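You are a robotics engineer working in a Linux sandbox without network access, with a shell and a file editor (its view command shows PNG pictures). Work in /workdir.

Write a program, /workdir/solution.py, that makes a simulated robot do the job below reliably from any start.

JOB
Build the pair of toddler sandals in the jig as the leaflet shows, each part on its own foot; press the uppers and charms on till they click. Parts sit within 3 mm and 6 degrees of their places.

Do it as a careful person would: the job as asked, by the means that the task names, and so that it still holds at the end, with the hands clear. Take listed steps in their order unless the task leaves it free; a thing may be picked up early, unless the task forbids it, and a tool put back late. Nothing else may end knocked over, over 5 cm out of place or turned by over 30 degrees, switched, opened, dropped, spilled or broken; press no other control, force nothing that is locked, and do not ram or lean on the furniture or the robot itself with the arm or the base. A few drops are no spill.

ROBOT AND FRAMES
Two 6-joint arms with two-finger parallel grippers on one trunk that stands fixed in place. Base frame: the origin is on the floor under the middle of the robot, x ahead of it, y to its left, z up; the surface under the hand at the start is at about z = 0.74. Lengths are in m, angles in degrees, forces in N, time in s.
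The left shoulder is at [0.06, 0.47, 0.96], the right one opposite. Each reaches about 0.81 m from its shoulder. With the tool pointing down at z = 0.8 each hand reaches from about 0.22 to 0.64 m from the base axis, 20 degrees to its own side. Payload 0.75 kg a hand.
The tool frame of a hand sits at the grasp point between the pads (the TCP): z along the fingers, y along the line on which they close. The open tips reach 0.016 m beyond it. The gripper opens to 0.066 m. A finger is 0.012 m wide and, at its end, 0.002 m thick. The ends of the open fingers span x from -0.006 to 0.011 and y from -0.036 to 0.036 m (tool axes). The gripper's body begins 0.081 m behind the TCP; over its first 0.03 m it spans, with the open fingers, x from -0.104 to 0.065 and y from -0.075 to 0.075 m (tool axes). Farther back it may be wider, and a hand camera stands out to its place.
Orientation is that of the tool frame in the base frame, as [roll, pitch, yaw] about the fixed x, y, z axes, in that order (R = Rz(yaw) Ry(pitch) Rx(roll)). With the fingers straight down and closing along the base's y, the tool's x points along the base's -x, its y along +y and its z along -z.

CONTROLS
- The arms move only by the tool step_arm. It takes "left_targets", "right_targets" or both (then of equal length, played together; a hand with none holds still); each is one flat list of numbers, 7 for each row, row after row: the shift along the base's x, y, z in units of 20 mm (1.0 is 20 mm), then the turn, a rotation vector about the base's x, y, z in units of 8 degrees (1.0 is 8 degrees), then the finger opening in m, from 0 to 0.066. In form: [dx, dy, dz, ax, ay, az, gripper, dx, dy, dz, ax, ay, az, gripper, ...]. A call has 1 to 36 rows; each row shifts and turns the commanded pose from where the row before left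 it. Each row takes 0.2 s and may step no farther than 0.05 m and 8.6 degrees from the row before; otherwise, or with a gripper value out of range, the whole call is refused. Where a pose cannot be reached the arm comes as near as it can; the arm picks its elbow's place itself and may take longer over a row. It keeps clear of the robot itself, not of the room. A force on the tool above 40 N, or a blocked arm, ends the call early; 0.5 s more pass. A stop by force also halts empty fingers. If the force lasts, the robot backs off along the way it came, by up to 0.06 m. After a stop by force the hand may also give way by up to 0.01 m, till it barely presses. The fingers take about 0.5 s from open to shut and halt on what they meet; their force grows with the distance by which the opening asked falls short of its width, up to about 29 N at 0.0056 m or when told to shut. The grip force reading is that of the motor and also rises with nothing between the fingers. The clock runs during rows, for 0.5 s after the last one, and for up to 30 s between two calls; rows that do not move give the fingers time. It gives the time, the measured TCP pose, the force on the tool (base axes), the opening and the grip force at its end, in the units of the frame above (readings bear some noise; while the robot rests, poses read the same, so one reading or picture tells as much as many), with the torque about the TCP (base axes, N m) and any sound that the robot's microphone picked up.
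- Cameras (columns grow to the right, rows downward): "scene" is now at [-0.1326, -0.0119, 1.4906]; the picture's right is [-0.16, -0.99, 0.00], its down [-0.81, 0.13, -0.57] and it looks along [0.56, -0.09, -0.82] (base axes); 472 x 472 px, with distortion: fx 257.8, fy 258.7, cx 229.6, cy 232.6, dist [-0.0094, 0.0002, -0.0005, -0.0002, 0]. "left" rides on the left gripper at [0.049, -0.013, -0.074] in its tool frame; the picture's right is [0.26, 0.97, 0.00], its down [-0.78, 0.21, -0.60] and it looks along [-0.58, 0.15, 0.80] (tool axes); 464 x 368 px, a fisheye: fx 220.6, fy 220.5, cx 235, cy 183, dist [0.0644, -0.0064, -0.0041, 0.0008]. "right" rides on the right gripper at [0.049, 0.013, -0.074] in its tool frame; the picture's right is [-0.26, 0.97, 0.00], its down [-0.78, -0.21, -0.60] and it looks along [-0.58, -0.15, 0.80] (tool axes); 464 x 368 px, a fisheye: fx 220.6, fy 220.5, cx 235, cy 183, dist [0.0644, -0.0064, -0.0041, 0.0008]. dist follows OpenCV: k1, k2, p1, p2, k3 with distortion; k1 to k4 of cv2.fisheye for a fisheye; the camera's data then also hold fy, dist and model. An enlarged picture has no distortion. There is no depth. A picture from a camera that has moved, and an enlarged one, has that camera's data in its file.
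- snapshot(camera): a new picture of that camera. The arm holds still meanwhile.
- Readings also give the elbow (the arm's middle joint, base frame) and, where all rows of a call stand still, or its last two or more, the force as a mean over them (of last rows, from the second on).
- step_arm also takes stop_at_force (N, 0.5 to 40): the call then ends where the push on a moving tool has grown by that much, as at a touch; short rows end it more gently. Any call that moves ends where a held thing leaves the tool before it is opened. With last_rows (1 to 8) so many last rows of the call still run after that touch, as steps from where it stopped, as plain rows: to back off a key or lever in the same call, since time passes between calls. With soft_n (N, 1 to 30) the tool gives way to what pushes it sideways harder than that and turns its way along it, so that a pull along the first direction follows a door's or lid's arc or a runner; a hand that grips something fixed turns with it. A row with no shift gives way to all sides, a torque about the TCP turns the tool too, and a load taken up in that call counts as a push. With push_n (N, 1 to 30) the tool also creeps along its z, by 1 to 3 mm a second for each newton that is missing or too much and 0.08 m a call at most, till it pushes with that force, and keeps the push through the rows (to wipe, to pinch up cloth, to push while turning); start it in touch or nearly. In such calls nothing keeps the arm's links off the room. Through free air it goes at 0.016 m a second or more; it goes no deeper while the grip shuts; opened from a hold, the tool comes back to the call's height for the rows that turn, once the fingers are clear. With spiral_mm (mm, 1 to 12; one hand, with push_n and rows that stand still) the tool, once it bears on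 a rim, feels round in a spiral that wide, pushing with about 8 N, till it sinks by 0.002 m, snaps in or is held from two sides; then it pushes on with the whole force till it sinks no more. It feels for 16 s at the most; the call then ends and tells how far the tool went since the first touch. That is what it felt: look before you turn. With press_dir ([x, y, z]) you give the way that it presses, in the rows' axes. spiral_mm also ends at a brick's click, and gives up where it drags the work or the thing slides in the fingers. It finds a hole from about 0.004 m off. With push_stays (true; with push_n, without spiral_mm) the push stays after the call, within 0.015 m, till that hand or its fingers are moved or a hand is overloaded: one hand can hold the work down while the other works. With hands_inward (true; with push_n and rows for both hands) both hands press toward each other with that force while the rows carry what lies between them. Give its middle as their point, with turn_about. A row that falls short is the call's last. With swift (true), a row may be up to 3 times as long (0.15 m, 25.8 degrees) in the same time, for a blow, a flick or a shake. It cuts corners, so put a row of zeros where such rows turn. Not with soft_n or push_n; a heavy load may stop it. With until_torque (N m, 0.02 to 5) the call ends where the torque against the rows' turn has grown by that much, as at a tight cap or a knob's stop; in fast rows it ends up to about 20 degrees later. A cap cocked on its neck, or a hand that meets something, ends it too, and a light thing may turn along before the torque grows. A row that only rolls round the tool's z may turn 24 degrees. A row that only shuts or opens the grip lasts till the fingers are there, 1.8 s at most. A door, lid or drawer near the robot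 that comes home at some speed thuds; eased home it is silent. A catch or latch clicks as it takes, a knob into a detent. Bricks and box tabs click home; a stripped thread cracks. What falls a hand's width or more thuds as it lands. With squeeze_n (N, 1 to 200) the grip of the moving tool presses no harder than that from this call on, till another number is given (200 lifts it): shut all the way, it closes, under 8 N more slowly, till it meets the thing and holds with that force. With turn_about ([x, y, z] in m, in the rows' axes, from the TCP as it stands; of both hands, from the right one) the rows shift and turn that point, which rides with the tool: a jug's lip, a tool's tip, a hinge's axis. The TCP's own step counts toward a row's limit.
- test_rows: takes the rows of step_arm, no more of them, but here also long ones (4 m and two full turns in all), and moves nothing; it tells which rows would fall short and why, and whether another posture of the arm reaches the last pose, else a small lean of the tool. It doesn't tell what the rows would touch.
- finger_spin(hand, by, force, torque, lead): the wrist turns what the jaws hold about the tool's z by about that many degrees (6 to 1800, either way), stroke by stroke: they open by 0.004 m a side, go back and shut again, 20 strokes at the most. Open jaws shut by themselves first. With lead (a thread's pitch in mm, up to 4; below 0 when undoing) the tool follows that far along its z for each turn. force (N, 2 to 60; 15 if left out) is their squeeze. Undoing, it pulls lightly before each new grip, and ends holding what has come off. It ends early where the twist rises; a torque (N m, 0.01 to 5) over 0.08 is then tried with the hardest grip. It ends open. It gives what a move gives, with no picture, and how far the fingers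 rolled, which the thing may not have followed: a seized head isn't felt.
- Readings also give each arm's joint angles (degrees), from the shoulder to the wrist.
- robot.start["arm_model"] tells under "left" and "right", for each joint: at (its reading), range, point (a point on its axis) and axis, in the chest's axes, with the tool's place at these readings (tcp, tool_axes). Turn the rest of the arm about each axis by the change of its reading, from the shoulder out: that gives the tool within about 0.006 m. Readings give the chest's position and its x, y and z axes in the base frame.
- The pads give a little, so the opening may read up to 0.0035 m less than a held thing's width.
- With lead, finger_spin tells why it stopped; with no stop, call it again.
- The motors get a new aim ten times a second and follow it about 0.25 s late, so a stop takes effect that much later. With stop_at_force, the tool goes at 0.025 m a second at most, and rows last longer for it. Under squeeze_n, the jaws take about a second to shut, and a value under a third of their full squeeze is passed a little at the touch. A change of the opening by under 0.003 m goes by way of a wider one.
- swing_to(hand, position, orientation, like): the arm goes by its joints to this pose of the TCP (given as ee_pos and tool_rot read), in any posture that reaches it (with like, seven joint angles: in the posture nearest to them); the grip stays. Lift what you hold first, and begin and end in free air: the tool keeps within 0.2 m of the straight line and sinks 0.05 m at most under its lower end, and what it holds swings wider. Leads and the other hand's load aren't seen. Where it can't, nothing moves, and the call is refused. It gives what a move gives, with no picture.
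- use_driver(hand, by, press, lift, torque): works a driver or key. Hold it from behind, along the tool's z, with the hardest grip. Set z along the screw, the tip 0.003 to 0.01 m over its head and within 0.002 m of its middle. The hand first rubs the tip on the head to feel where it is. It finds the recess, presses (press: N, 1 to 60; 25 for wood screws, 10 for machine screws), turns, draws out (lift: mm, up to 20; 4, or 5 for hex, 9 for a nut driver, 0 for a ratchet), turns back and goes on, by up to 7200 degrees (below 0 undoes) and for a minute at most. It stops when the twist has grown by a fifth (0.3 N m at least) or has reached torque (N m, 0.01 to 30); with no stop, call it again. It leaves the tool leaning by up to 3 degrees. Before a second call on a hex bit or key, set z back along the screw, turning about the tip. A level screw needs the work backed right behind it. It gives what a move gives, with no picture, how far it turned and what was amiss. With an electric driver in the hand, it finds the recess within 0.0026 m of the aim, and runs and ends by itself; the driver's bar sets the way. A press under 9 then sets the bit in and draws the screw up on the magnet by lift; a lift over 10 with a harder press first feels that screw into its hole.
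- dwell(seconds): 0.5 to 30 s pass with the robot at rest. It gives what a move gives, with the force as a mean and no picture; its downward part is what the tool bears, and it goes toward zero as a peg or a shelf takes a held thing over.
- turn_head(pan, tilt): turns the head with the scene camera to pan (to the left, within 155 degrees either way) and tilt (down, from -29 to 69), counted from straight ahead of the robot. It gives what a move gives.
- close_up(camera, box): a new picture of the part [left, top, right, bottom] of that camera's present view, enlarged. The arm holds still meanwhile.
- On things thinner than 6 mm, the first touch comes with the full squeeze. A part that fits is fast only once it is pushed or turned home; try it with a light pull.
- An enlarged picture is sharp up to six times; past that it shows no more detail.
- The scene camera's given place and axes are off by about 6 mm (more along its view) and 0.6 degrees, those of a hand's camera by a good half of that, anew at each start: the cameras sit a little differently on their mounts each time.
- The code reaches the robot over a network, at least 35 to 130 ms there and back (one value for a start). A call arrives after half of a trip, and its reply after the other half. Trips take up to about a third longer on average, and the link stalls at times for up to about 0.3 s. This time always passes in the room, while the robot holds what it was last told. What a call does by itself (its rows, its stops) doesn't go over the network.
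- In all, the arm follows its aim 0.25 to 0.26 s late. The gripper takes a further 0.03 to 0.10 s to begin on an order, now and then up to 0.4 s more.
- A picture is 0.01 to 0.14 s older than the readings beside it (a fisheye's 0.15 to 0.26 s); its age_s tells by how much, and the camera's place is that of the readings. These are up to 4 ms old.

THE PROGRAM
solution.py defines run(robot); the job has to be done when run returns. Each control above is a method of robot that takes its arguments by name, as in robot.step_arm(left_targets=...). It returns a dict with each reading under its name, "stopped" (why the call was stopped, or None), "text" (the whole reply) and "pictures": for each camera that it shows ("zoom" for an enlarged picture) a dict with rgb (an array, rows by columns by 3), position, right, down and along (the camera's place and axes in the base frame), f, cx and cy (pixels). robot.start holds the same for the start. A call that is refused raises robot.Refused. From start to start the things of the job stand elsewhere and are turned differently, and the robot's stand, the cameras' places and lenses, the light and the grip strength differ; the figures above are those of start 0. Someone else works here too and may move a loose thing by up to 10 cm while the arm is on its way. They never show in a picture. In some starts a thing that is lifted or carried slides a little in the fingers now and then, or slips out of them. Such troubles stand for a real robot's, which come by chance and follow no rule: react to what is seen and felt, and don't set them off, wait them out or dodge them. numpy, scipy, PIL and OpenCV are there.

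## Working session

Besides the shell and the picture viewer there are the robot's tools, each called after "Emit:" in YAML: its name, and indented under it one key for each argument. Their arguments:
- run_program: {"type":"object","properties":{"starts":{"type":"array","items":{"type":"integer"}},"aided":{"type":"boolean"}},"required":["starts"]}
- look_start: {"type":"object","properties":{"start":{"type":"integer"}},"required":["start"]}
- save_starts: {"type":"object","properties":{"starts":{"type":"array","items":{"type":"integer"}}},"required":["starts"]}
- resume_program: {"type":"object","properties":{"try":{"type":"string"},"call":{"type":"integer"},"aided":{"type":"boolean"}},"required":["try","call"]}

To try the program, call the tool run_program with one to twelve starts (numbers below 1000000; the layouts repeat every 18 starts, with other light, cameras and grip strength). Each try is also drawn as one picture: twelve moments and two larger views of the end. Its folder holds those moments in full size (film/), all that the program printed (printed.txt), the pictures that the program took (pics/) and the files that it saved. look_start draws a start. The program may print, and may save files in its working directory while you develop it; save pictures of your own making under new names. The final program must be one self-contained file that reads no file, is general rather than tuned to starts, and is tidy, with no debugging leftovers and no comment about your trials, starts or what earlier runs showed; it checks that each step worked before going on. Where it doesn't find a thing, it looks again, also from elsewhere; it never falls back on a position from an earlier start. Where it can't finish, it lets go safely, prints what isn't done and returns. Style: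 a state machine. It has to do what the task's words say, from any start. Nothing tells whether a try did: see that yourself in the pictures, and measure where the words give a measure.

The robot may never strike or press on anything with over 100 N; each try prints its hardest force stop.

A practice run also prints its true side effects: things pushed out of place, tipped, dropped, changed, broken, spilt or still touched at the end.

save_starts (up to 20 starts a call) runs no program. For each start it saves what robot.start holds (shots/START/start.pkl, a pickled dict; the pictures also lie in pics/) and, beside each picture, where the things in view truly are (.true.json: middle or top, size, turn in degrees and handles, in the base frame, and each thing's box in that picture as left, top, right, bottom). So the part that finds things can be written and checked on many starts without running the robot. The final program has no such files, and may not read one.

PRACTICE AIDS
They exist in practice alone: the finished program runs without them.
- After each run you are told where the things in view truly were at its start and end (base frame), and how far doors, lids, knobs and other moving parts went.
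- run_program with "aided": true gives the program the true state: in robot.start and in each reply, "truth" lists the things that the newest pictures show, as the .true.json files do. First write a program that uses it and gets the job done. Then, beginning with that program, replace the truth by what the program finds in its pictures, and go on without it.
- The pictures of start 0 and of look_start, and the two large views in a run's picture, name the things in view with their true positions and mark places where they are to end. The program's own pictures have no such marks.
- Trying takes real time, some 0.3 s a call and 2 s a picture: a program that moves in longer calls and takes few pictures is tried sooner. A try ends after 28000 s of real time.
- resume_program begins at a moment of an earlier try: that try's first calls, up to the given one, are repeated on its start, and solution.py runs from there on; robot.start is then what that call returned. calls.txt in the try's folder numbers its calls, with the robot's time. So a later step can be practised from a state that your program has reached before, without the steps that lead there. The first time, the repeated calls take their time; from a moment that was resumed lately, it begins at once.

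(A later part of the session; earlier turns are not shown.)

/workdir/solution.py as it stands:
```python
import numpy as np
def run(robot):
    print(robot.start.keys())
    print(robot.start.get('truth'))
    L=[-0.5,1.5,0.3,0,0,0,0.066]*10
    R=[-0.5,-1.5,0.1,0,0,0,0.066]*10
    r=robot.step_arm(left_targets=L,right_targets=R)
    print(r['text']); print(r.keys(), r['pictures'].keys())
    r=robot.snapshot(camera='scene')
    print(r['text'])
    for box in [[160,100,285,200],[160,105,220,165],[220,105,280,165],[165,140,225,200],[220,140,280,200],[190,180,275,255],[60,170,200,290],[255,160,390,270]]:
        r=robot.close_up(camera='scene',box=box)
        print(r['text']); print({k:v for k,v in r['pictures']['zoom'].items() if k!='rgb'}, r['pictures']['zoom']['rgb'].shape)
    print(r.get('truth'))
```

View /tmp/a0.png

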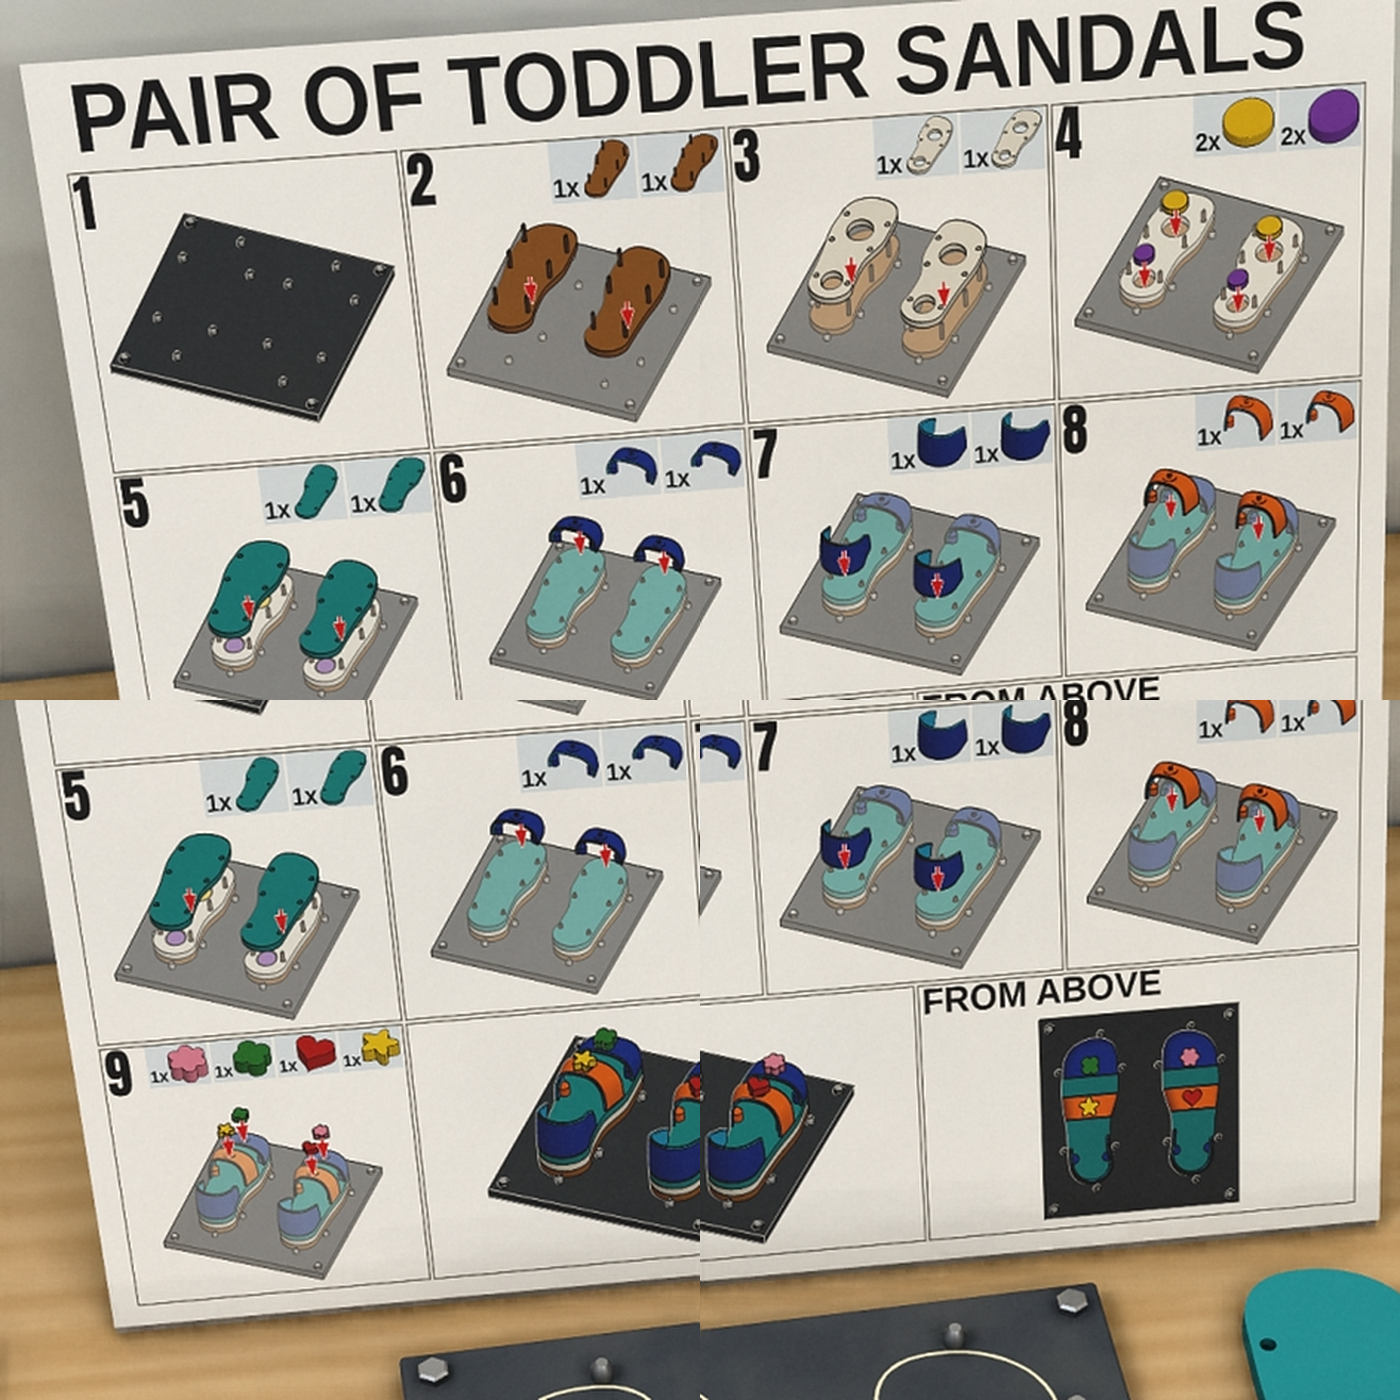

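View /tmp/a1.png

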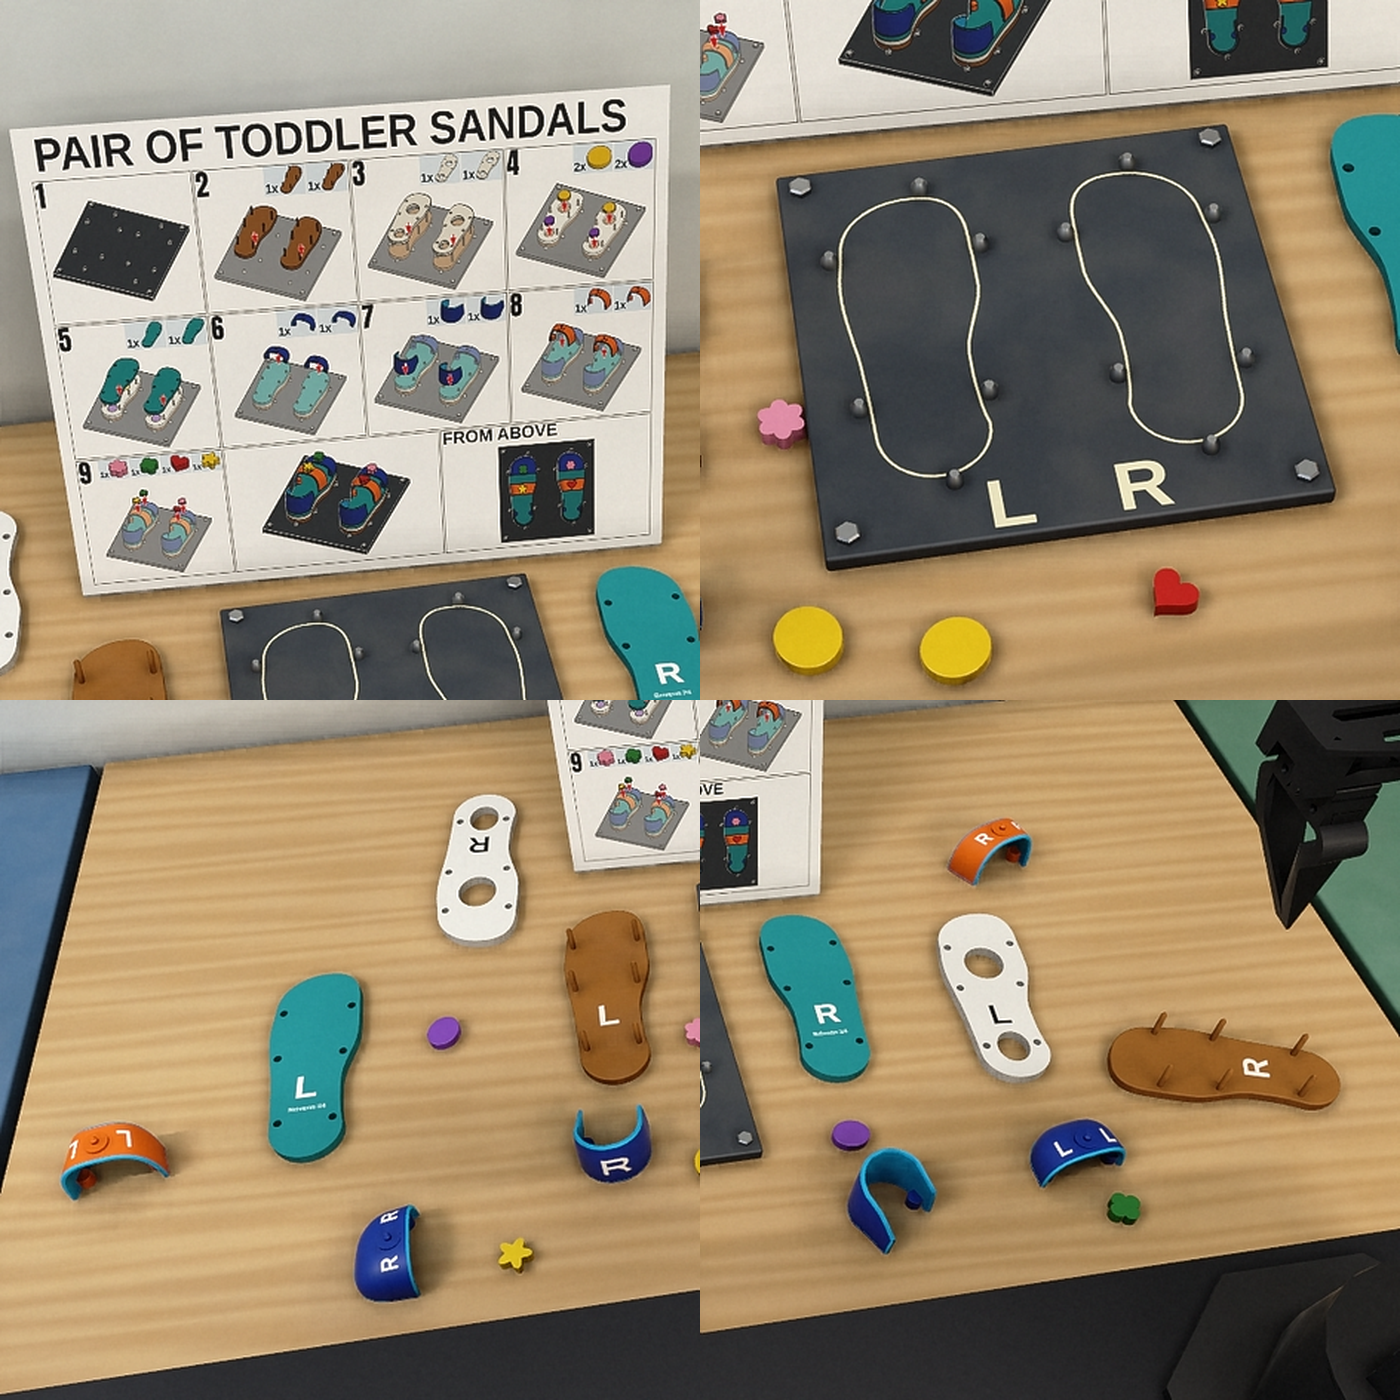

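```bash
mkdir -p /workdir/dev; cd /workdir; cat > dev/base.py <<'EOF'
import numpy as np, cv2, time, pickle
from scipy.spatial.transform import Rotation as Rot

def rpy(r): return Rot.from_euler('xyz', r, degrees=True).as_matrix()
DOWN = np.array([[-1.,0,0],[0,1,0],[0,0,-1]])
def Rz(d): return Rot.from_euler('z', d, degrees=True).as_matrix()
def Ry(d): return Rot.from_euler('y', d, degrees=True).as_matrix()
def Rx(d): return Rot.from_euler('x', d, degrees=True).as_matrix()

def project(cam, P):
    P = np.asarray(P, float)
    R = np.array([cam['right'], cam['down'], cam['along']])
    q = (P - np.asarray(cam['position'])) @ R.T
    x, y = q[..., 0] / q[..., 2], q[..., 1] / q[..., 2]
    d = cam.get('dist')
    if d is not None and cam.get('model') == 'fisheye':
        r = np.hypot(q[..., 0], q[..., 1]); th = np.arctan2(r, q[..., 2])
        t2 = th * th
        td = th * (1 + t2 * (d[0] + t2 * (d[1] + t2 * (d[2] + t2 * d[3]))))
        s = td / np.maximum(r, 1e-12)
        x, y = q[..., 0] * s, q[..., 1] * s
    elif d is not None:
        r2 = x * x + y * y
        k = 1 + r2 * (d[0] + r2 * (d[1] + r2 * d[4]))
        x, y = (x * k + 2 * d[2] * x * y + d[3] * (r2 + 2 * x * x), y * k + d[2] * (r2 + 2 * y * y) + 2 * d[3] * x * y)
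    return np.stack([cam['cx'] + cam['f'] * x, cam['cy'] + cam.get('fy', cam['f']) * y], -1)

def rows_between(p0, R0, p1, R1, grip, step=0.04, turn=8.0, n=None):
    d = np.asarray(p1) - p0
    rv = np.degrees(Rot.from_matrix(R1 @ R0.T).as_rotvec())
    if n is None:
        n = max(1, int(np.ceil(max(np.linalg.norm(d) / step, np.linalg.norm(rv) / turn))))
    return (list(d / n / 0.02) + list(rv / n / 8) + [grip]) * n
EOF
cat > dev/survey.py <<'EOF'
def run(robot):
    s = robot.start
    t0=time.time()
    L = rows_between(np.array(s['left_ee_pos']), rpy(s['left_tool_rot']), [0.26,0.62,1.05], DOWN, 0.066, n=16)
    R = rows_between(np.array(s['right_ee_pos']), rpy(s['right_tool_rot']), [0.26,-0.62,1.05], DOWN, 0.066, n=16)
    r = robot.step_arm(left_targets=L, right_targets=R)
    print(time.time()-t0, r['left_ee_pos'], r['right_ee_pos'])
    r = robot.snapshot(camera='scene')
    cam = r['pictures']['scene']
    pickle.dump(r.get('truth'), open('truth.pkl','wb'))
    H,W = cam['rgb'].shape[:2]
    def zoom(P, half):
        u,v = project(cam, P)
        h = half*cam['f']/np.linalg.norm(np.array(P)-cam['position'])
        u=np.clip(u,h,W-h); v=np.clip(v,h,H-h)
        return robot.close_up(camera='scene', box=[float(u-h),float(v-h),float(u+h),float(v+h)])
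    for y in (0.45,0.15,-0.15,-0.45):
        zoom([0.43,y,0.74],0.24)
    print(time.time()-t0)
EOF
cat dev/base.py dev/survey.py > solution.py
```

```text
(no output)
```

Emit:
run_program:
  starts: [0,1,2,3,4,5,6,7,8]

```text
start 0: the program ran to its end; ended at 4 s after 6 calls; force stops 0; side effects: none; picture: runs/003_start0/film.png
truly, at the start (base frame, m): left outsole middle [0.469, 0.074, 0.755], turned -89.0 degrees; left midsole middle [0.458, -0.425, 0.744], turned -94.0 degrees; left footbed middle [0.44, 0.287, 0.744], turned -90.0 degrees; heel cushion middle [0.453, 0.195, 0.744], turned 61.0 degrees; ball cushion middle [0.297, -0.048, 0.744], turned -149.0 degrees; right outsole middle [0.365, -0.563, 0.755], turned -19.0 degrees; right midsole middle [0.615, 0.168, 0.744], turned 86.0 degrees; right footbed middle [0.48, -0.295, 0.744], turned -92.0 degrees; heel cushion middle [0.351, -0.284, 0.744], turned -2.0 degrees; ball cushion middle [0.311, 0.011, 0.744], turned 110.0 degrees; left toe cap middle [0.316, -0.428, 0.757], turned -82.0 degrees; clover charm middle [0.264, -0.447, 0.744], turned 156.0 degrees; left instep strap middle [0.371, 0.41, 0.762], turned 98.0 degrees; star charm middle [0.264, 0.147, 0.744], turned -43.0 degrees; left heel cup middle [0.29, -0.292, 0.76], turned 110.0 degrees; right toe cap middle [0.276, 0.229, 0.757], turned 2.0 degrees
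truly, at the end (base frame, m): left outsole middle [0.469, 0.074, 0.755], turned -89.0 degrees; left midsole middle [0.458, -0.425, 0.744], turned -94.0 degrees; left footbed middle [0.44, 0.287, 0.744], turned -90.0 degrees; heel cushion middle [0.453, 0.195, 0.744], turned 61.0 degrees; ball cushion middle [0.297, -0.048, 0.744], turned -149.0 degrees; right outsole middle [0.365, -0.563, 0.755], turned -19.0 degrees; right midsole middle [0.615, 0.168, 0.744], turned 86.0 degrees; right footbed middle [0.48, -0.295, 0.744], turned -92.0 degrees; heel cushion middle [0.351, -0.284, 0.744], turned -2.0 degrees; ball cushion middle [0.311, 0.011, 0.744], turned 110.0 degrees; left toe cap middle [0.316, -0.428, 0.757], turned -82.0 degrees; clover charm middle [0.264, -0.447, 0.744], turned 156.0 degrees; left instep strap middle [0.371, 0.41, 0.762], turned 98.0 degrees; star charm middle [0.264, 0.147, 0.744], turned -43.0 degrees; left heel cup middle [0.29, -0.292, 0.76], turned 110.0 degrees; right toe cap middle [0.276, 0.229, 0.757], turned 2.0 degrees
2.778642177581787 [0.2593, 0.6178, 1.0519] [0.2585, -0.6177, 1.0536]
6.9979448318481445

start 1: the program ran to its end; ended at 4 s after 6 calls; force stops 0; side effects: none; picture: runs/003_start1/film.png
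truly, at the start (base frame, m): left outsole middle [0.54, 0.175, 0.755], turned -90.0 degrees; left midsole middle [0.582, -0.308, 0.744], turned -109.0 degrees; left footbed middle [0.705, 0.406, 0.744], turned -160.0 degrees; heel cushion middle [0.432, 0.253, 0.744], turned 126.0 degrees; ball cushion middle [0.418, 0.143, 0.744], turned 52.0 degrees; right outsole middle [0.569, -0.432, 0.755], turned 95.0 degrees; right midsole middle [0.612, 0.269, 0.744], turned -88.0 degrees; right footbed middle [0.525, -0.181, 0.744], turned -96.0 degrees; heel cushion middle [0.332, -0.329, 0.744], turned -171.0 degrees; ball cushion middle [0.356, -0.154, 0.744], turned -59.0 degrees; left toe cap middle [0.389, -0.269, 0.757], turned -93.0 degrees; clover charm middle [0.359, -0.425, 0.744], turned 4.0 degrees; left instep strap middle [0.3, 0.097, 0.762], turned -126.0 degrees; star charm middle [0.45, 0.448, 0.744], turned -146.0 degrees; left heel cup middle [0.35, -0.064, 0.76], turned -38.0 degrees; right toe cap middle [0.392, 0.341, 0.757], turned 50.0 degrees
truly, at the end (base frame, m): left outsole middle [0.54, 0.175, 0.755], turned -90.0 degrees; left midsole middle [0.582, -0.308, 0.744], turned -109.0 degrees; left footbed middle [0.705, 0.406, 0.744], turned -160.0 degrees; heel cushion middle [0.432, 0.253, 0.744], turned 126.0 degrees; ball cushion middle [0.418, 0.143, 0.744], turned 52.0 degrees; right outsole middle [0.569, -0.432, 0.755], turned 95.0 degrees; right midsole middle [0.612, 0.269, 0.744], turned -88.0 degrees; right footbed middle [0.525, -0.181, 0.744], turned -96.0 degrees; heel cushion middle [0.332, -0.329, 0.744], turned -171.0 degrees; ball cushion middle [0.356, -0.154, 0.744], turned -59.0 degrees; left toe cap middle [0.389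, -0.269, 0.757], turned -93.0 degrees; clover charm middle [0.359, -0.425, 0.744], turned 4.0 degrees; left instep strap middle [0.3, 0.097, 0.762], turned -126.0 degrees; star charm middle [0.45, 0.448, 0.744], turned -146.0 degrees; left heel cup middle [0.35, -0.064, 0.76], turned -38.0 degrees; right toe cap middle [0.392, 0.341, 0.757], turned 50.0 degrees
2.435633897781372 [0.2583, 0.6152, 1.0508] [0.2562, -0.6184, 1.0545]
7.3998236656188965

start 2: the program ran to its end; ended at 4 s after 6 calls; force stops 0; side effects: none; picture: runs/003_start2/film.png
truly, at the start (base frame, m): left outsole middle [0.523, 0.029, 0.755], turned -90.0 degrees; left midsole middle [0.543, -0.455, 0.744], turned -88.0 degrees; left footbed middle [0.577, 0.327, 0.744], turned -163.0 degrees; heel cushion middle [0.353, -0.079, 0.744], turned 97.0 degrees; ball cushion middle [0.318, -0.131, 0.744], turned 154.0 degrees; right outsole middle [0.618, -0.603, 0.755], turned -170.0 degrees; right midsole middle [0.56, 0.134, 0.744], turned -105.0 degrees; right footbed middle [0.536, -0.353, 0.744], turned -87.0 degrees; heel cushion middle [0.385, -0.491, 0.744], turned 172.0 degrees; ball cushion middle [0.342, -0.235, 0.744], turned 20.0 degrees; left toe cap middle [0.315, -0.376, 0.757], turned -164.0 degrees; clover charm middle [0.296, -0.461, 0.744], turned -50.0 degrees; left instep strap middle [0.298, 0.061, 0.762], turned -94.0 degrees; star charm middle [0.421, 0.224, 0.744], turned 5.0 degrees; left heel cup middle [0.404, -0.371, 0.76], turned 20.0 degrees; right toe cap middle [0.383, 0.136, 0.757], turned -78.0 degrees
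truly, at the end (base frame, m): left outsole middle [0.523, 0.029, 0.755], turned -90.0 degrees; left midsole middle [0.543, -0.455, 0.744], turned -88.0 degrees; left footbed middle [0.577, 0.327, 0.744], turned -163.0 degrees; heel cushion middle [0.353, -0.079, 0.744], turned 97.0 degrees; ball cushion middle [0.318, -0.131, 0.744], turned 154.0 degrees; right outsole middle [0.618, -0.603, 0.755], turned -170.0 degrees; right midsole middle [0.56, 0.134, 0.744], turned -105.0 degrees; right footbed middle [0.536, -0.353, 0.744], turned -87.0 degrees; heel cushion middle [0.385, -0.491, 0.744], turned 172.0 degrees; ball cushion middle [0.342, -0.235, 0.744], turned 20.0 degrees; left toe cap middle [0.315, -0.376, 0.757], turned -164.0 degrees; clover charm middle [0.296, -0.461, 0.744], turned -50.0 degrees; left instep strap middle [0.298, 0.061, 0.762], turned -94.0 degrees; star charm middle [0.421, 0.224, 0.744], turned 5.0 degrees; left heel cup middle [0.404, -0.371, 0.76], turned 20.0 degrees; right toe cap middle [0.383, 0.136, 0.757], turned -78.0 degrees
2.8208913803100586 [0.2551, 0.6165, 1.0554] [0.2577, -0.6165, 1.0493]
7.813582897186279

start 3: the program ran to its end; ended at 4 s after 6 calls; force stops 0; side effects: none; picture: runs/003_start3/film.png
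truly, at the start (base frame, m): left outsole middle [0.526, 0.121, 0.755], turned -96.0 degrees; left midsole middle [0.535, -0.332, 0.744], turned -88.0 degrees; left footbed middle [0.568, 0.361, 0.744], turned 176.0 degrees; heel cushion middle [0.345, -0.022, 0.744], turned 101.0 degrees; ball cushion middle [0.351, 0.039, 0.744], turned -179.0 degrees; right outsole middle [0.608, -0.463, 0.755], turned -67.0 degrees; right midsole middle [0.522, 0.228, 0.744], turned -93.0 degrees; right footbed middle [0.533, -0.249, 0.744], turned -91.0 degrees; heel cushion middle [0.304, -0.111, 0.744], turned -126.0 degrees; ball cushion middle [0.308, 0.114, 0.744], turned -113.0 degrees; left toe cap middle [0.342, -0.444, 0.757], turned -167.0 degrees; clover charm middle [0.36, -0.09, 0.744], turned -134.0 degrees; left instep strap middle [0.328, 0.451, 0.762], turned 125.0 degrees; star charm middle [0.288, -0.043, 0.744], turned -147.0 degrees; left heel cup middle [0.39, -0.274, 0.76], turned 179.0 degrees; right toe cap middle [0.38, 0.22, 0.757], turned -94.0 degrees
truly, at the end (base frame, m): left outsole middle [0.526, 0.121, 0.755], turned -96.0 degrees; left midsole middle [0.535, -0.332, 0.744], turned -88.0 degrees; left footbed middle [0.568, 0.361, 0.744], turned 176.0 degrees; heel cushion middle [0.345, -0.022, 0.744], turned 101.0 degrees; ball cushion middle [0.351, 0.039, 0.744], turned -179.0 degrees; right outsole middle [0.608, -0.463, 0.755], turned -67.0 degrees; right midsole middle [0.522, 0.228, 0.744], turned -93.0 degrees; right footbed middle [0.533, -0.249, 0.744], turned -91.0 degrees; heel cushion middle [0.304, -0.111, 0.744], turned -126.0 degrees; ball cushion middle [0.308, 0.114, 0.744], turned -113.0 degrees; left toe cap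 middle [0.342, -0.444, 0.757], turned -167.0 degrees; clover charm middle [0.36, -0.09, 0.744], turned -134.0 degrees; left instep strap middle [0.328, 0.451, 0.762], turned 125.0 degrees; star charm middle [0.288, -0.043, 0.744], turned -147.0 degrees; left heel cup middle [0.39, -0.274, 0.76], turned 179.0 degrees; right toe cap middle [0.38, 0.22, 0.757], turned -94.0 degrees
2.8662891387939453 [0.2573, 0.617, 1.0496] [0.2557, -0.6181, 1.0551]
7.497110605239868

start 4: the program ran to its end; ended at 5 s after 6 calls; force stops 0; side effects: none; picture: runs/003_start4/film.png
truly, at the start (base frame, m): left outsole middle [0.476, 0.065, 0.755], turned 90.0 degrees; left midsole middle [0.558, -0.392, 0.744], turned -82.0 degrees; left footbed middle [0.515, 0.271, 0.744], turned -90.0 degrees; heel cushion middle [0.244, -0.157, 0.744], turned 87.0 degrees; ball cushion middle [0.322, -0.27, 0.744], turned -40.0 degrees; right outsole middle [0.465, -0.482, 0.755], turned -90.0 degrees; right midsole middle [0.498, 0.179, 0.744], turned -84.0 degrees; right footbed middle [0.468, -0.296, 0.744], turned -91.0 degrees; heel cushion middle [0.274, -0.487, 0.744], turned -112.0 degrees; ball cushion middle [0.298, -0.38, 0.744], turned -162.0 degrees; left toe cap middle [0.464, -0.61, 0.757], turned -44.0 degrees; clover charm middle [0.249, -0.289, 0.744], turned -113.0 degrees; left instep strap middle [0.296, 0.264, 0.762], turned 40.0 degrees; star charm middle [0.269, -0.015, 0.744], turned 35.0 degrees; left heel cup middle [0.388, -0.38, 0.76], turned -171.0 degrees; right toe cap middle [0.595, 0.354, 0.757], turned -102.0 degrees
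truly, at the end (base frame, m): left outsole middle [0.476, 0.065, 0.755], turned 90.0 degrees; left midsole middle [0.558, -0.392, 0.744], turned -82.0 degrees; left footbed middle [0.515, 0.271, 0.744], turned -90.0 degrees; heel cushion middle [0.244, -0.157, 0.744], turned 87.0 degrees; ball cushion middle [0.322, -0.27, 0.744], turned -40.0 degrees; right outsole middle [0.465, -0.482, 0.755], turned -90.0 degrees; right midsole middle [0.498, 0.179, 0.744], turned -84.0 degrees; right footbed middle [0.468, -0.296, 0.744], turned -91.0 degrees; heel cushion middle [0.274, -0.487, 0.744], turned -112.0 degrees; ball cushion middle [0.298, -0.38, 0.744], turned -162.0 degrees; left toe cap middle [0.464, -0.61, 0.757], turned -44.0 degrees; clover charm middle [0.249, -0.289, 0.744], turned -113.0 degrees; left instep strap middle [0.296, 0.264, 0.762], turned 40.0 degrees; star charm middle [0.269, -0.015, 0.744], turned 35.0 degrees; left heel cup middle [0.388, -0.38, 0.76], turned -171.0 degrees; right toe cap middle [0.595, 0.354, 0.757], turned -102.0 degrees
2.587754726409912 [0.2575, 0.6153, 1.0525] [0.2588, -0.6155, 1.0528]
6.833016633987427

start 5: the program ran to its end; ended at 4 s after 6 calls; force stops 0; side effects: none; picture: runs/003_start5/film.png
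truly, at the start (base frame, m): left outsole middle [0.532, -0.033, 0.755], turned -95.0 degrees; left midsole middle [0.528, -0.507, 0.744], turned -120.0 degrees; left footbed middle [0.561, 0.237, 0.744], turned -86.0 degrees; heel cushion middle [0.439, 0.039, 0.744], turned 7.0 degrees; ball cushion middle [0.322, -0.161, 0.744], turned 110.0 degrees; right outsole middle [0.591, -0.65, 0.755], turned 72.0 degrees; right midsole middle [0.533, 0.119, 0.744], turned -100.0 degrees; right footbed middle [0.534, -0.382, 0.744], turned -86.0 degrees; heel cushion middle [0.349, -0.098, 0.744], turned -52.0 degrees; ball cushion middle [0.339, -0.496, 0.744], turned 142.0 degrees; left toe cap middle [0.392, -0.592, 0.757], turned -78.0 degrees; clover charm middle [0.349, -0.316, 0.744], turned -38.0 degrees; left instep strap middle [0.411, 0.115, 0.762], turned -101.0 degrees; star charm middle [0.314, 0.03, 0.744], turned 120.0 degrees; left heel cup middle [0.331, -0.41, 0.76], turned -83.0 degrees; right toe cap middle [0.323, 0.156, 0.757], turned 144.0 degrees
truly, at the end (base frame, m): left outsole middle [0.532, -0.033, 0.755], turned -95.0 degrees; left midsole middle [0.528, -0.507, 0.744], turned -120.0 degrees; left footbed middle [0.561, 0.237, 0.744], turned -86.0 degrees; heel cushion middle [0.439, 0.039, 0.744], turned 7.0 degrees; ball cushion middle [0.322, -0.161, 0.744], turned 110.0 degrees; right outsole middle [0.591, -0.65, 0.755], turned 72.0 degrees; right midsole middle [0.533, 0.119, 0.744], turned -100.0 degrees; right footbed middle [0.534, -0.382, 0.744], turned -86.0 degrees; heel cushion middle [0.349, -0.098, 0.744], turned -52.0 degrees; ball cushion middle [0.339, -0.496, 0.744], turned 142.0 degrees; left toe cap middle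 [0.392, -0.592, 0.757], turned -78.0 degrees; clover charm middle [0.349, -0.316, 0.744], turned -38.0 degrees; left instep strap middle [0.411, 0.115, 0.762], turned -101.0 degrees; star charm middle [0.314, 0.03, 0.744], turned 120.0 degrees; left heel cup middle [0.331, -0.41, 0.76], turned -83.0 degrees; right toe cap middle [0.323, 0.156, 0.757], turned 144.0 degrees
3.4671733379364014 [0.2587, 0.6128, 1.051] [0.2619, -0.6153, 1.0514]
7.786281585693359

start 6: the program ran to its end; ended at 4 s after 6 calls; force stops 0; side effects: none; picture: runs/003_start6/film.png
truly, at the start (base frame, m): left outsole middle [0.549, 0.179, 0.755], turned -98.0 degrees; left midsole middle [0.551, -0.299, 0.744], turned -80.0 degrees; left footbed middle [0.738, 0.354, 0.744], turned 146.0 degrees; heel cushion middle [0.348, -0.238, 0.744], turned -119.0 degrees; ball cushion middle [0.386, -0.009, 0.744], turned 163.0 degrees; right outsole middle [0.698, -0.435, 0.755], turned 104.0 degrees; right midsole middle [0.433, 0.325, 0.744], turned -92.0 degrees; right footbed middle [0.56, -0.204, 0.744], turned -88.0 degrees; heel cushion middle [0.411, -0.486, 0.744], turned -43.0 degrees; ball cushion middle [0.386, -0.105, 0.744], turned -106.0 degrees; left toe cap middle [0.366, -0.337, 0.757], turned -139.0 degrees; clover charm middle [0.369, -0.182, 0.744], turned 91.0 degrees; left instep strap middle [0.392, 0.068, 0.762], turned 46.0 degrees; star charm middle [0.39, 0.135, 0.744], turned 7.0 degrees; left heel cup middle [0.418, -0.239, 0.76], turned 100.0 degrees; right toe cap middle [0.5, 0.434, 0.757], turned 174.0 degrees
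truly, at the end (base frame, m): left outsole middle [0.549, 0.179, 0.755], turned -98.0 degrees; left midsole middle [0.551, -0.299, 0.744], turned -80.0 degrees; left footbed middle [0.738, 0.354, 0.744], turned 146.0 degrees; heel cushion middle [0.348, -0.238, 0.744], turned -119.0 degrees; ball cushion middle [0.386, -0.009, 0.744], turned 163.0 degrees; right outsole middle [0.698, -0.435, 0.755], turned 104.0 degrees; right midsole middle [0.433, 0.325, 0.744], turned -92.0 degrees; right footbed middle [0.56, -0.204, 0.744], turned -88.0 degrees; heel cushion middle [0.411, -0.486, 0.744], turned -43.0 degrees; ball cushion middle [0.386, -0.105, 0.744], turned -106.0 degrees; left toe cap middle [0.366, -0.337, 0.757], turned -139.0 degrees; clover charm middle [0.369, -0.182, 0.744], turned 91.0 degrees; left instep strap middle [0.392, 0.068, 0.762], turned 46.0 degrees; star charm middle [0.39, 0.135, 0.744], turned 7.0 degrees; left heel cup middle [0.418, -0.239, 0.76], turned 100.0 degrees; right toe cap middle [0.5, 0.434, 0.757], turned 174.0 degrees
2.7964155673980713 [0.2581, 0.6173, 1.0534] [0.2552, -0.6173, 1.0535]
7.893283128738403

start 7: the program ran to its end; ended at 5 s after 6 calls; force stops 0; side effects: none; picture: runs/003_start7/film.png
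truly, at the start (base frame, m): left outsole middle [0.53, 0.025, 0.755], turned -88.0 degrees; left midsole middle [0.657, -0.438, 0.744], turned -93.0 degrees; left footbed middle [0.515, 0.221, 0.744], turned -82.0 degrees; heel cushion middle [0.317, -0.265, 0.744], turned 69.0 degrees; ball cushion middle [0.366, -0.096, 0.744], turned -168.0 degrees; right outsole middle [0.394, -0.631, 0.755], turned 131.0 degrees; right midsole middle [0.522, 0.124, 0.744], turned -90.0 degrees; right footbed middle [0.54, -0.338, 0.744], turned -97.0 degrees; heel cushion middle [0.389, -0.302, 0.744], turned -139.0 degrees; ball cushion middle [0.323, -0.167, 0.744], turned -85.0 degrees; left toe cap middle [0.501, -0.45, 0.757], turned 64.0 degrees; clover charm middle [0.318, -0.49, 0.744], turned 112.0 degrees; left instep strap middle [0.553, 0.328, 0.762], turned 28.0 degrees; star charm middle [0.375, -0.019, 0.744], turned 135.0 degrees; left heel cup middle [0.405, -0.377, 0.76], turned -69.0 degrees; right toe cap middle [0.372, 0.2, 0.757], turned 82.0 degrees
truly, at the end (base frame, m): left outsole middle [0.53, 0.025, 0.755], turned -88.0 degrees; left midsole middle [0.657, -0.438, 0.744], turned -93.0 degrees; left footbed middle [0.515, 0.221, 0.744], turned -82.0 degrees; heel cushion middle [0.317, -0.265, 0.744], turned 69.0 degrees; ball cushion middle [0.366, -0.096, 0.744], turned -168.0 degrees; right outsole middle [0.394, -0.631, 0.755], turned 131.0 degrees; right midsole middle [0.522, 0.124, 0.744], turned -90.0 degrees; right footbed middle [0.54, -0.338, 0.744], turned -97.0 degrees; heel cushion middle [0.389, -0.302, 0.744], turned -139.0 degrees; ball cushion middle [0.323, -0.167, 0.744], turned -85.0 degrees; left toe cap middle [0.501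, -0.45, 0.757], turned 64.0 degrees; clover charm middle [0.318, -0.49, 0.744], turned 112.0 degrees; left instep strap middle [0.553, 0.328, 0.762], turned 28.0 degrees; star charm middle [0.375, -0.019, 0.744], turned 135.0 degrees; left heel cup middle [0.405, -0.377, 0.76], turned -69.0 degrees; right toe cap middle [0.372, 0.2, 0.757], turned 82.0 degrees
2.6837644577026367 [0.2575, 0.6149, 1.0525] [0.257, -0.6149, 1.0531]
7.546710729598999

start 8: the program ran to its end; ended at 4 s after 6 calls; force stops 0; side effects: none; picture: runs/003_start8/film.png
truly, at the start (base frame, m): left outsole middle [0.581, 0.163, 0.755], turned -97.0 degrees; left midsole middle [0.599, -0.295, 0.744], turned -88.0 degrees; left footbed middle [0.531, 0.384, 0.744], turned -90.0 degrees; heel cushion middle [0.37, 0.186, 0.744], turned -1.0 degrees; ball cushion middle [0.402, -0.09, 0.744], turned 173.0 degrees; right outsole middle [0.575, -0.385, 0.755], turned -93.0 degrees; right midsole middle [0.638, 0.272, 0.744], turned -107.0 degrees; right footbed middle [0.58, -0.195, 0.744], turned -92.0 degrees; heel cushion middle [0.365, -0.371, 0.744], turned 126.0 degrees; ball cushion middle [0.371, 0.075, 0.744], turned -10.0 degrees; left toe cap middle [0.375, -0.299, 0.757], turned 88.0 degrees; clover charm middle [0.45, -0.225, 0.744], turned 49.0 degrees; left instep strap middle [0.406, 0.305, 0.762], turned 74.0 degrees; star charm middle [0.665, 0.356, 0.744], turned 79.0 degrees; left heel cup middle [0.419, -0.501, 0.76], turned 87.0 degrees; right toe cap middle [0.566, 0.523, 0.757], turned 150.0 degrees
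truly, at the end (base frame, m): left outsole middle [0.581, 0.163, 0.755], turned -97.0 degrees; left midsole middle [0.599, -0.295, 0.744], turned -88.0 degrees; left footbed middle [0.531, 0.384, 0.744], turned -90.0 degrees; heel cushion middle [0.37, 0.186, 0.744], turned -1.0 degrees; ball cushion middle [0.402, -0.09, 0.744], turned 173.0 degrees; right outsole middle [0.575, -0.385, 0.755], turned -93.0 degrees; right midsole middle [0.638, 0.272, 0.744], turned -107.0 degrees; right footbed middle [0.58, -0.195, 0.744], turned -92.0 degrees; heel cushion middle [0.365, -0.371, 0.744], turned 126.0 degrees; ball cushion middle [0.371, 0.075, 0.744], turned -10.0 degrees; left toe cap middle [0.375, -0.299, 0.757], turned 88.0 degrees; clover charm middle [0.45, -0.225, 0.744], turned 49.0 degrees; left instep strap middle [0.406, 0.305, 0.762], turned 74.0 degrees; star charm middle [0.665, 0.356, 0.744], turned 79.0 degrees; left heel cup middle [0.419, -0.501, 0.76], turned 87.0 degrees; right toe cap middle [0.566, 0.523, 0.757], turned 150.0 degrees
2.4432361125946045 [0.2568, 0.617, 1.0526] [0.2586, -0.6165, 1.0543]
7.503832101821899
```

```bash
cd /workdir; cat >> dev/base.py <<'EOF'

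SIDE = {'left': 1, 'right': -1}
UP, FORE, HAND, OFF = 0.30594, 0.300, 0.1998, 11.31
def shoulder(h): return np.array([0.06, 0.47 * SIDE[h], 0.96])
def fk(h, q):
    s = SIDE[h]
    q1, q2, _, q4, q5, q6, q7 = q
    A = Rz(-s * q1)
    e = shoulder(h) + A @ Ry(q2 + OFF) @ [0, 0, UP]
    F = A @ Ry(q2 + q4)
    w = e + F @ [0, 0, FORE]
    R = F @ Rz(-s * q5) @ Ry(q6) @ Rz(-s * q7)
    return w + HAND * R[:, 2], R
def ik(h, p, R):
    s = SIDE[h]
    w = np.asarray(p) - HAND * R[:, 2] - shoulder(h)
    d = np.linalg.norm(w)
    az = np.degrees(np.arctan2(w[1], w[0]))
    c = (d * d - UP * UP - FORE * FORE) / (2 * UP * FORE)
    if c > 1: return None
    bend = np.arccos(c)
    a = np.degrees(np.arctan2(np.hypot(w[0], w[1]), w[2]) - np.arctan2(FORE * np.sin(bend), UP + FORE * np.cos(bend)))
    q2, q4 = a - OFF, np.degrees(bend) + OFF
    M = (Rz(az) @ Ry(q2 + q4)).T @ R
    q6 = np.degrees(np.arccos(np.clip(M[2, 2], -1, 1)))
    q5 = np.degrees(np.arctan2(M[1, 2], M[0, 2]))
    q7 = np.degrees(np.arctan2(M[2, 1], -M[2, 0]))
    return np.array([-s * az, q2, 0, q4, -s * q5, q6, -s * q7])

class Arm:
    def __init__(s, robot, h, log):
        s.robot, s.h, s.log = robot, h, log
        st = robot.start
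        s.p = np.array(st[h + '_ee_pos']); s.R = rpy(st[h + '_tool_rot']); s.g = st[h + '_width']; s.r = st
        s.g = min(s.g, 0.066)
    def read(s):
        return np.array(s.r[s.h + '_ee_pos']), rpy(s.r[s.h + '_tool_rot'])
    def send(s, rows, **kw):
        for i in range(0, len(rows), 252):
            s.r = s.robot.step_arm(**{s.h + '_targets': [float(v) for v in rows[i:i + 252]]}, **kw)
        s.log.append(dict(kind='move', h=s.h, p=s.p.copy(), R=s.R.copy(), g=s.g, kw=kw, r={k: v for k, v in s.r.items() if k != 'pictures'}))
        return s.r
    def go(s, p, R=None, g=None, hold=0, n=None, **kw):
        R = s.R if R is None else R
        if g is not None: s.g = g
        rows = rows_between(s.p, s.R, p, R, s.g, n=n) + [0, 0, 0, 0, 0, 0, s.g] * hold
        s.p, s.R = np.array(p, float), R
        return s.send(rows, **kw)
    def via(s, p, R, g=None, hold=0):
        """joint-space path"""
        if g is not None: s.g = g
        q0 = ik(s.h, s.p, s.R); q1 = ik(s.h, p, R)
        assert q1 is not None, 'unreachable'
        n = max(2, int(np.abs(q1 - q0).max() / 6))
        rows = []
        for t in np.linspace(0, 1, n + 1)[1:]:
            pp, RR = fk(s.h, q0 + t * (q1 - q0))
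            pp = s_p0 + t * (np.asarray(p) - s_p0) if (s_p0 := getattr(s, '_p0', None)) is not None and False else pp
            rows += rows_between(s.p, s.R, pp, RR, s.g, step=0.048, turn=8.4)
            s.p, s.R = pp, RR
        return s.send(rows + [0, 0, 0, 0, 0, 0, s.g] * hold)
def tool(heading, tilt, flip=False):
    """tool leaning by tilt towards heading (deg), closing axis horizontal"""
    return Rz(heading) @ Ry(-tilt) @ DOWN @ (Rz(180) if flip else np.eye(3))
def zoom_at(robot, name, cam, P, half):
    H, W = cam['rgb'].shape[:2]
    u, v = project(cam, P)
    h = half * cam['f'] / np.linalg.norm(np.array(P) - cam['position'])
    h = min(h, H / 2)
    u = np.clip(u, h, W - h); v = np.clip(v, h, H - h)
    return robot.close_up(camera=name, box=[float(u - h), float(v - h), float(u + h), float(v + h)])['pictures']['zoom']
EOF
cat > /tmp/t.py <<'EOF'
exec(open('dev/base.py').read())
s=pickle.load(open('shots/0/start.pkl','rb'))
for h in SIDE:
    q=s['arm_model'][h]['at']; p,R=fk(h,q)
    print(p,s[h+'_ee_pos'],np.round(R-rpy(s[h+'_tool_rot']),3).ravel(), ik(h,np.array(s[h+'_ee_pos']),rpy(s[h+'_tool_rot'])).round(1), q)
    print(ik(h,[0.55,SIDE[h]*0.05,0.77],tool(0,35)),ik(h,[0.55,SIDE[h]*0.05,0.77],tool(0,35,True)), tool(0,35)[:,2])
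EOF
python3 /tmp/t.py
```

```text
[0.32713108 0.13381785 1.00133039] [0.3269, 0.134, 1.0015] [ 0.     0.    -0.001  0.    -0.     0.001  0.001  0.001  0.   ] [51.5 14.9  0.  81.5 -0.  84.8 51.2] [51.52, 14.97, 0.0, 81.39, 0.02, 84.85, 51.21]
[ 48.20939547  60.12590443   0.          54.2327421  -36.0013938
  46.6803524   68.9999259 ] [  48.20939547   60.12590443    0.           54.2327421   -36.0013938
   46.6803524  -111.0000741 ] [ 0.57357644  0.         -0.81915204]
[ 0.32955518 -0.12717334  1.05243473] [0.3293, -0.1276, 1.0524] [ 0.    -0.001 -0.001 -0.001  0.     0.001  0.001  0.001  0.   ] [51.8 16.   0.  70.1  0.1 95.1 51.5] [51.75, 16.15, 0.0, 69.89, 0.16, 95.18, 51.42]
[ 48.20939547  60.12590443   0.          54.2327421  -36.0013938
  46.6803524   68.9999259 ] [  48.20939547   60.12590443    0.           54.2327421   -36.0013938
   46.6803524  -111.0000741 ] [ 0.57357644  0.         -0.81915204]
```

```bash
cd /workdir; cat > dev/exp1.py <<'EOF'
def run(robot):
    log=[]
    L=Arm(robot,'left',log); A=Arm(robot,'right',log)
    L.via([0.26,0.62,1.05],DOWN)
    cam=robot.snapshot(camera='scene')['pictures']['scene']
    def pic(name,*a):
        r=robot.snapshot(camera=name); log.append(dict(kind='pic',cam={k:v for k,v in r['pictures'][name].items()})); return r['pictures'][name]
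    def show(tag):
        p,R=A.read()
        print(tag,'err mm',((p-A.p)*1000).round(1),'deg',np.degrees(Rot.from_matrix(R@A.R.T).as_rotvec()).round(2),'F',A.r['right_wrist_force'],'q',A.r['right_joint angles'],ik('right',p,R).round(1),A.r['stopped'])
    # side views of the gripper
    P=np.array([0.36,0.0,1.08]); los=P+[0,-0.08,0]-cam['position']; los/=np.linalg.norm(los)
    z=np.array([0.3,1,0.]); z-=los*(z@los); z/=np.linalg.norm(z)
    for y in (los,np.cross(z,los),-np.cross(z,los)):
        R=np.stack([np.cross(y,z),y,z],1)
        if ik('right',P,R) is None or abs(ik('right',P,R)[6])>170: print('skip'); continue
        A.via(P,R,hold=2); show('side')
        zoom_at(robot,'scene',cam,P-0.09*z,0.14)
        zoom_at(robot,'scene',cam,P-0.03*z,0.06)
    A.via([0.40,-0.15,0.95],DOWN)
    # views of the jig
    J=np.array([0.47,-0.11,0.75])
    for (dx,dy,dz,hd,tl,fl) in [(0,0,0.10,0,15,False),(0,0,0.06,0,30,False),(0,0,0.10,0,30,True),(0,0.04,0.06,0,35,True),(0,-0.04,0.05,0,35,True),(0,0,0.08,45,30,True),(0,0,0.08,90,30,True),(-0.03,0,0.15,0,20,True)]:
        A.via(J+[dx,dy,dz],tool(hd,tl,fl),hold=2); show('jig')
        c=pic('right')
        zoom_at(robot,'scene',cam,J+[-0.03,0,0.05],0.2)
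    A.via(J+[0,0,0.08],tool(0,30,True),hold=2); show('base')
    for i in range(3):
        A.go(A.p,hold=1); show('zero')
    for ax in range(3):
        for sg in (1,1,1,1,1,1,-1,-1,-1,-1,-1,-1,-1,-1):
            d=np.zeros(3); d[ax]=sg*0.001
            A.go(A.p+d); p,R=A.read(); print(ax,sg,((p-J)*1000).round(1),((p-A.p)*1000).round(1),A.r['right_wrist_force'])
    for g in (0.04,0.02,0.0):
        A.go(A.p,g=g,hold=2); print(A.r['right_width'],A.r['right_grasp_force']); c=pic('right')
    pickle.dump(log,open('log.pkl','wb'))
EOF
cat dev/base.py dev/exp1.py > solution.py
```

```text
(no output)
```

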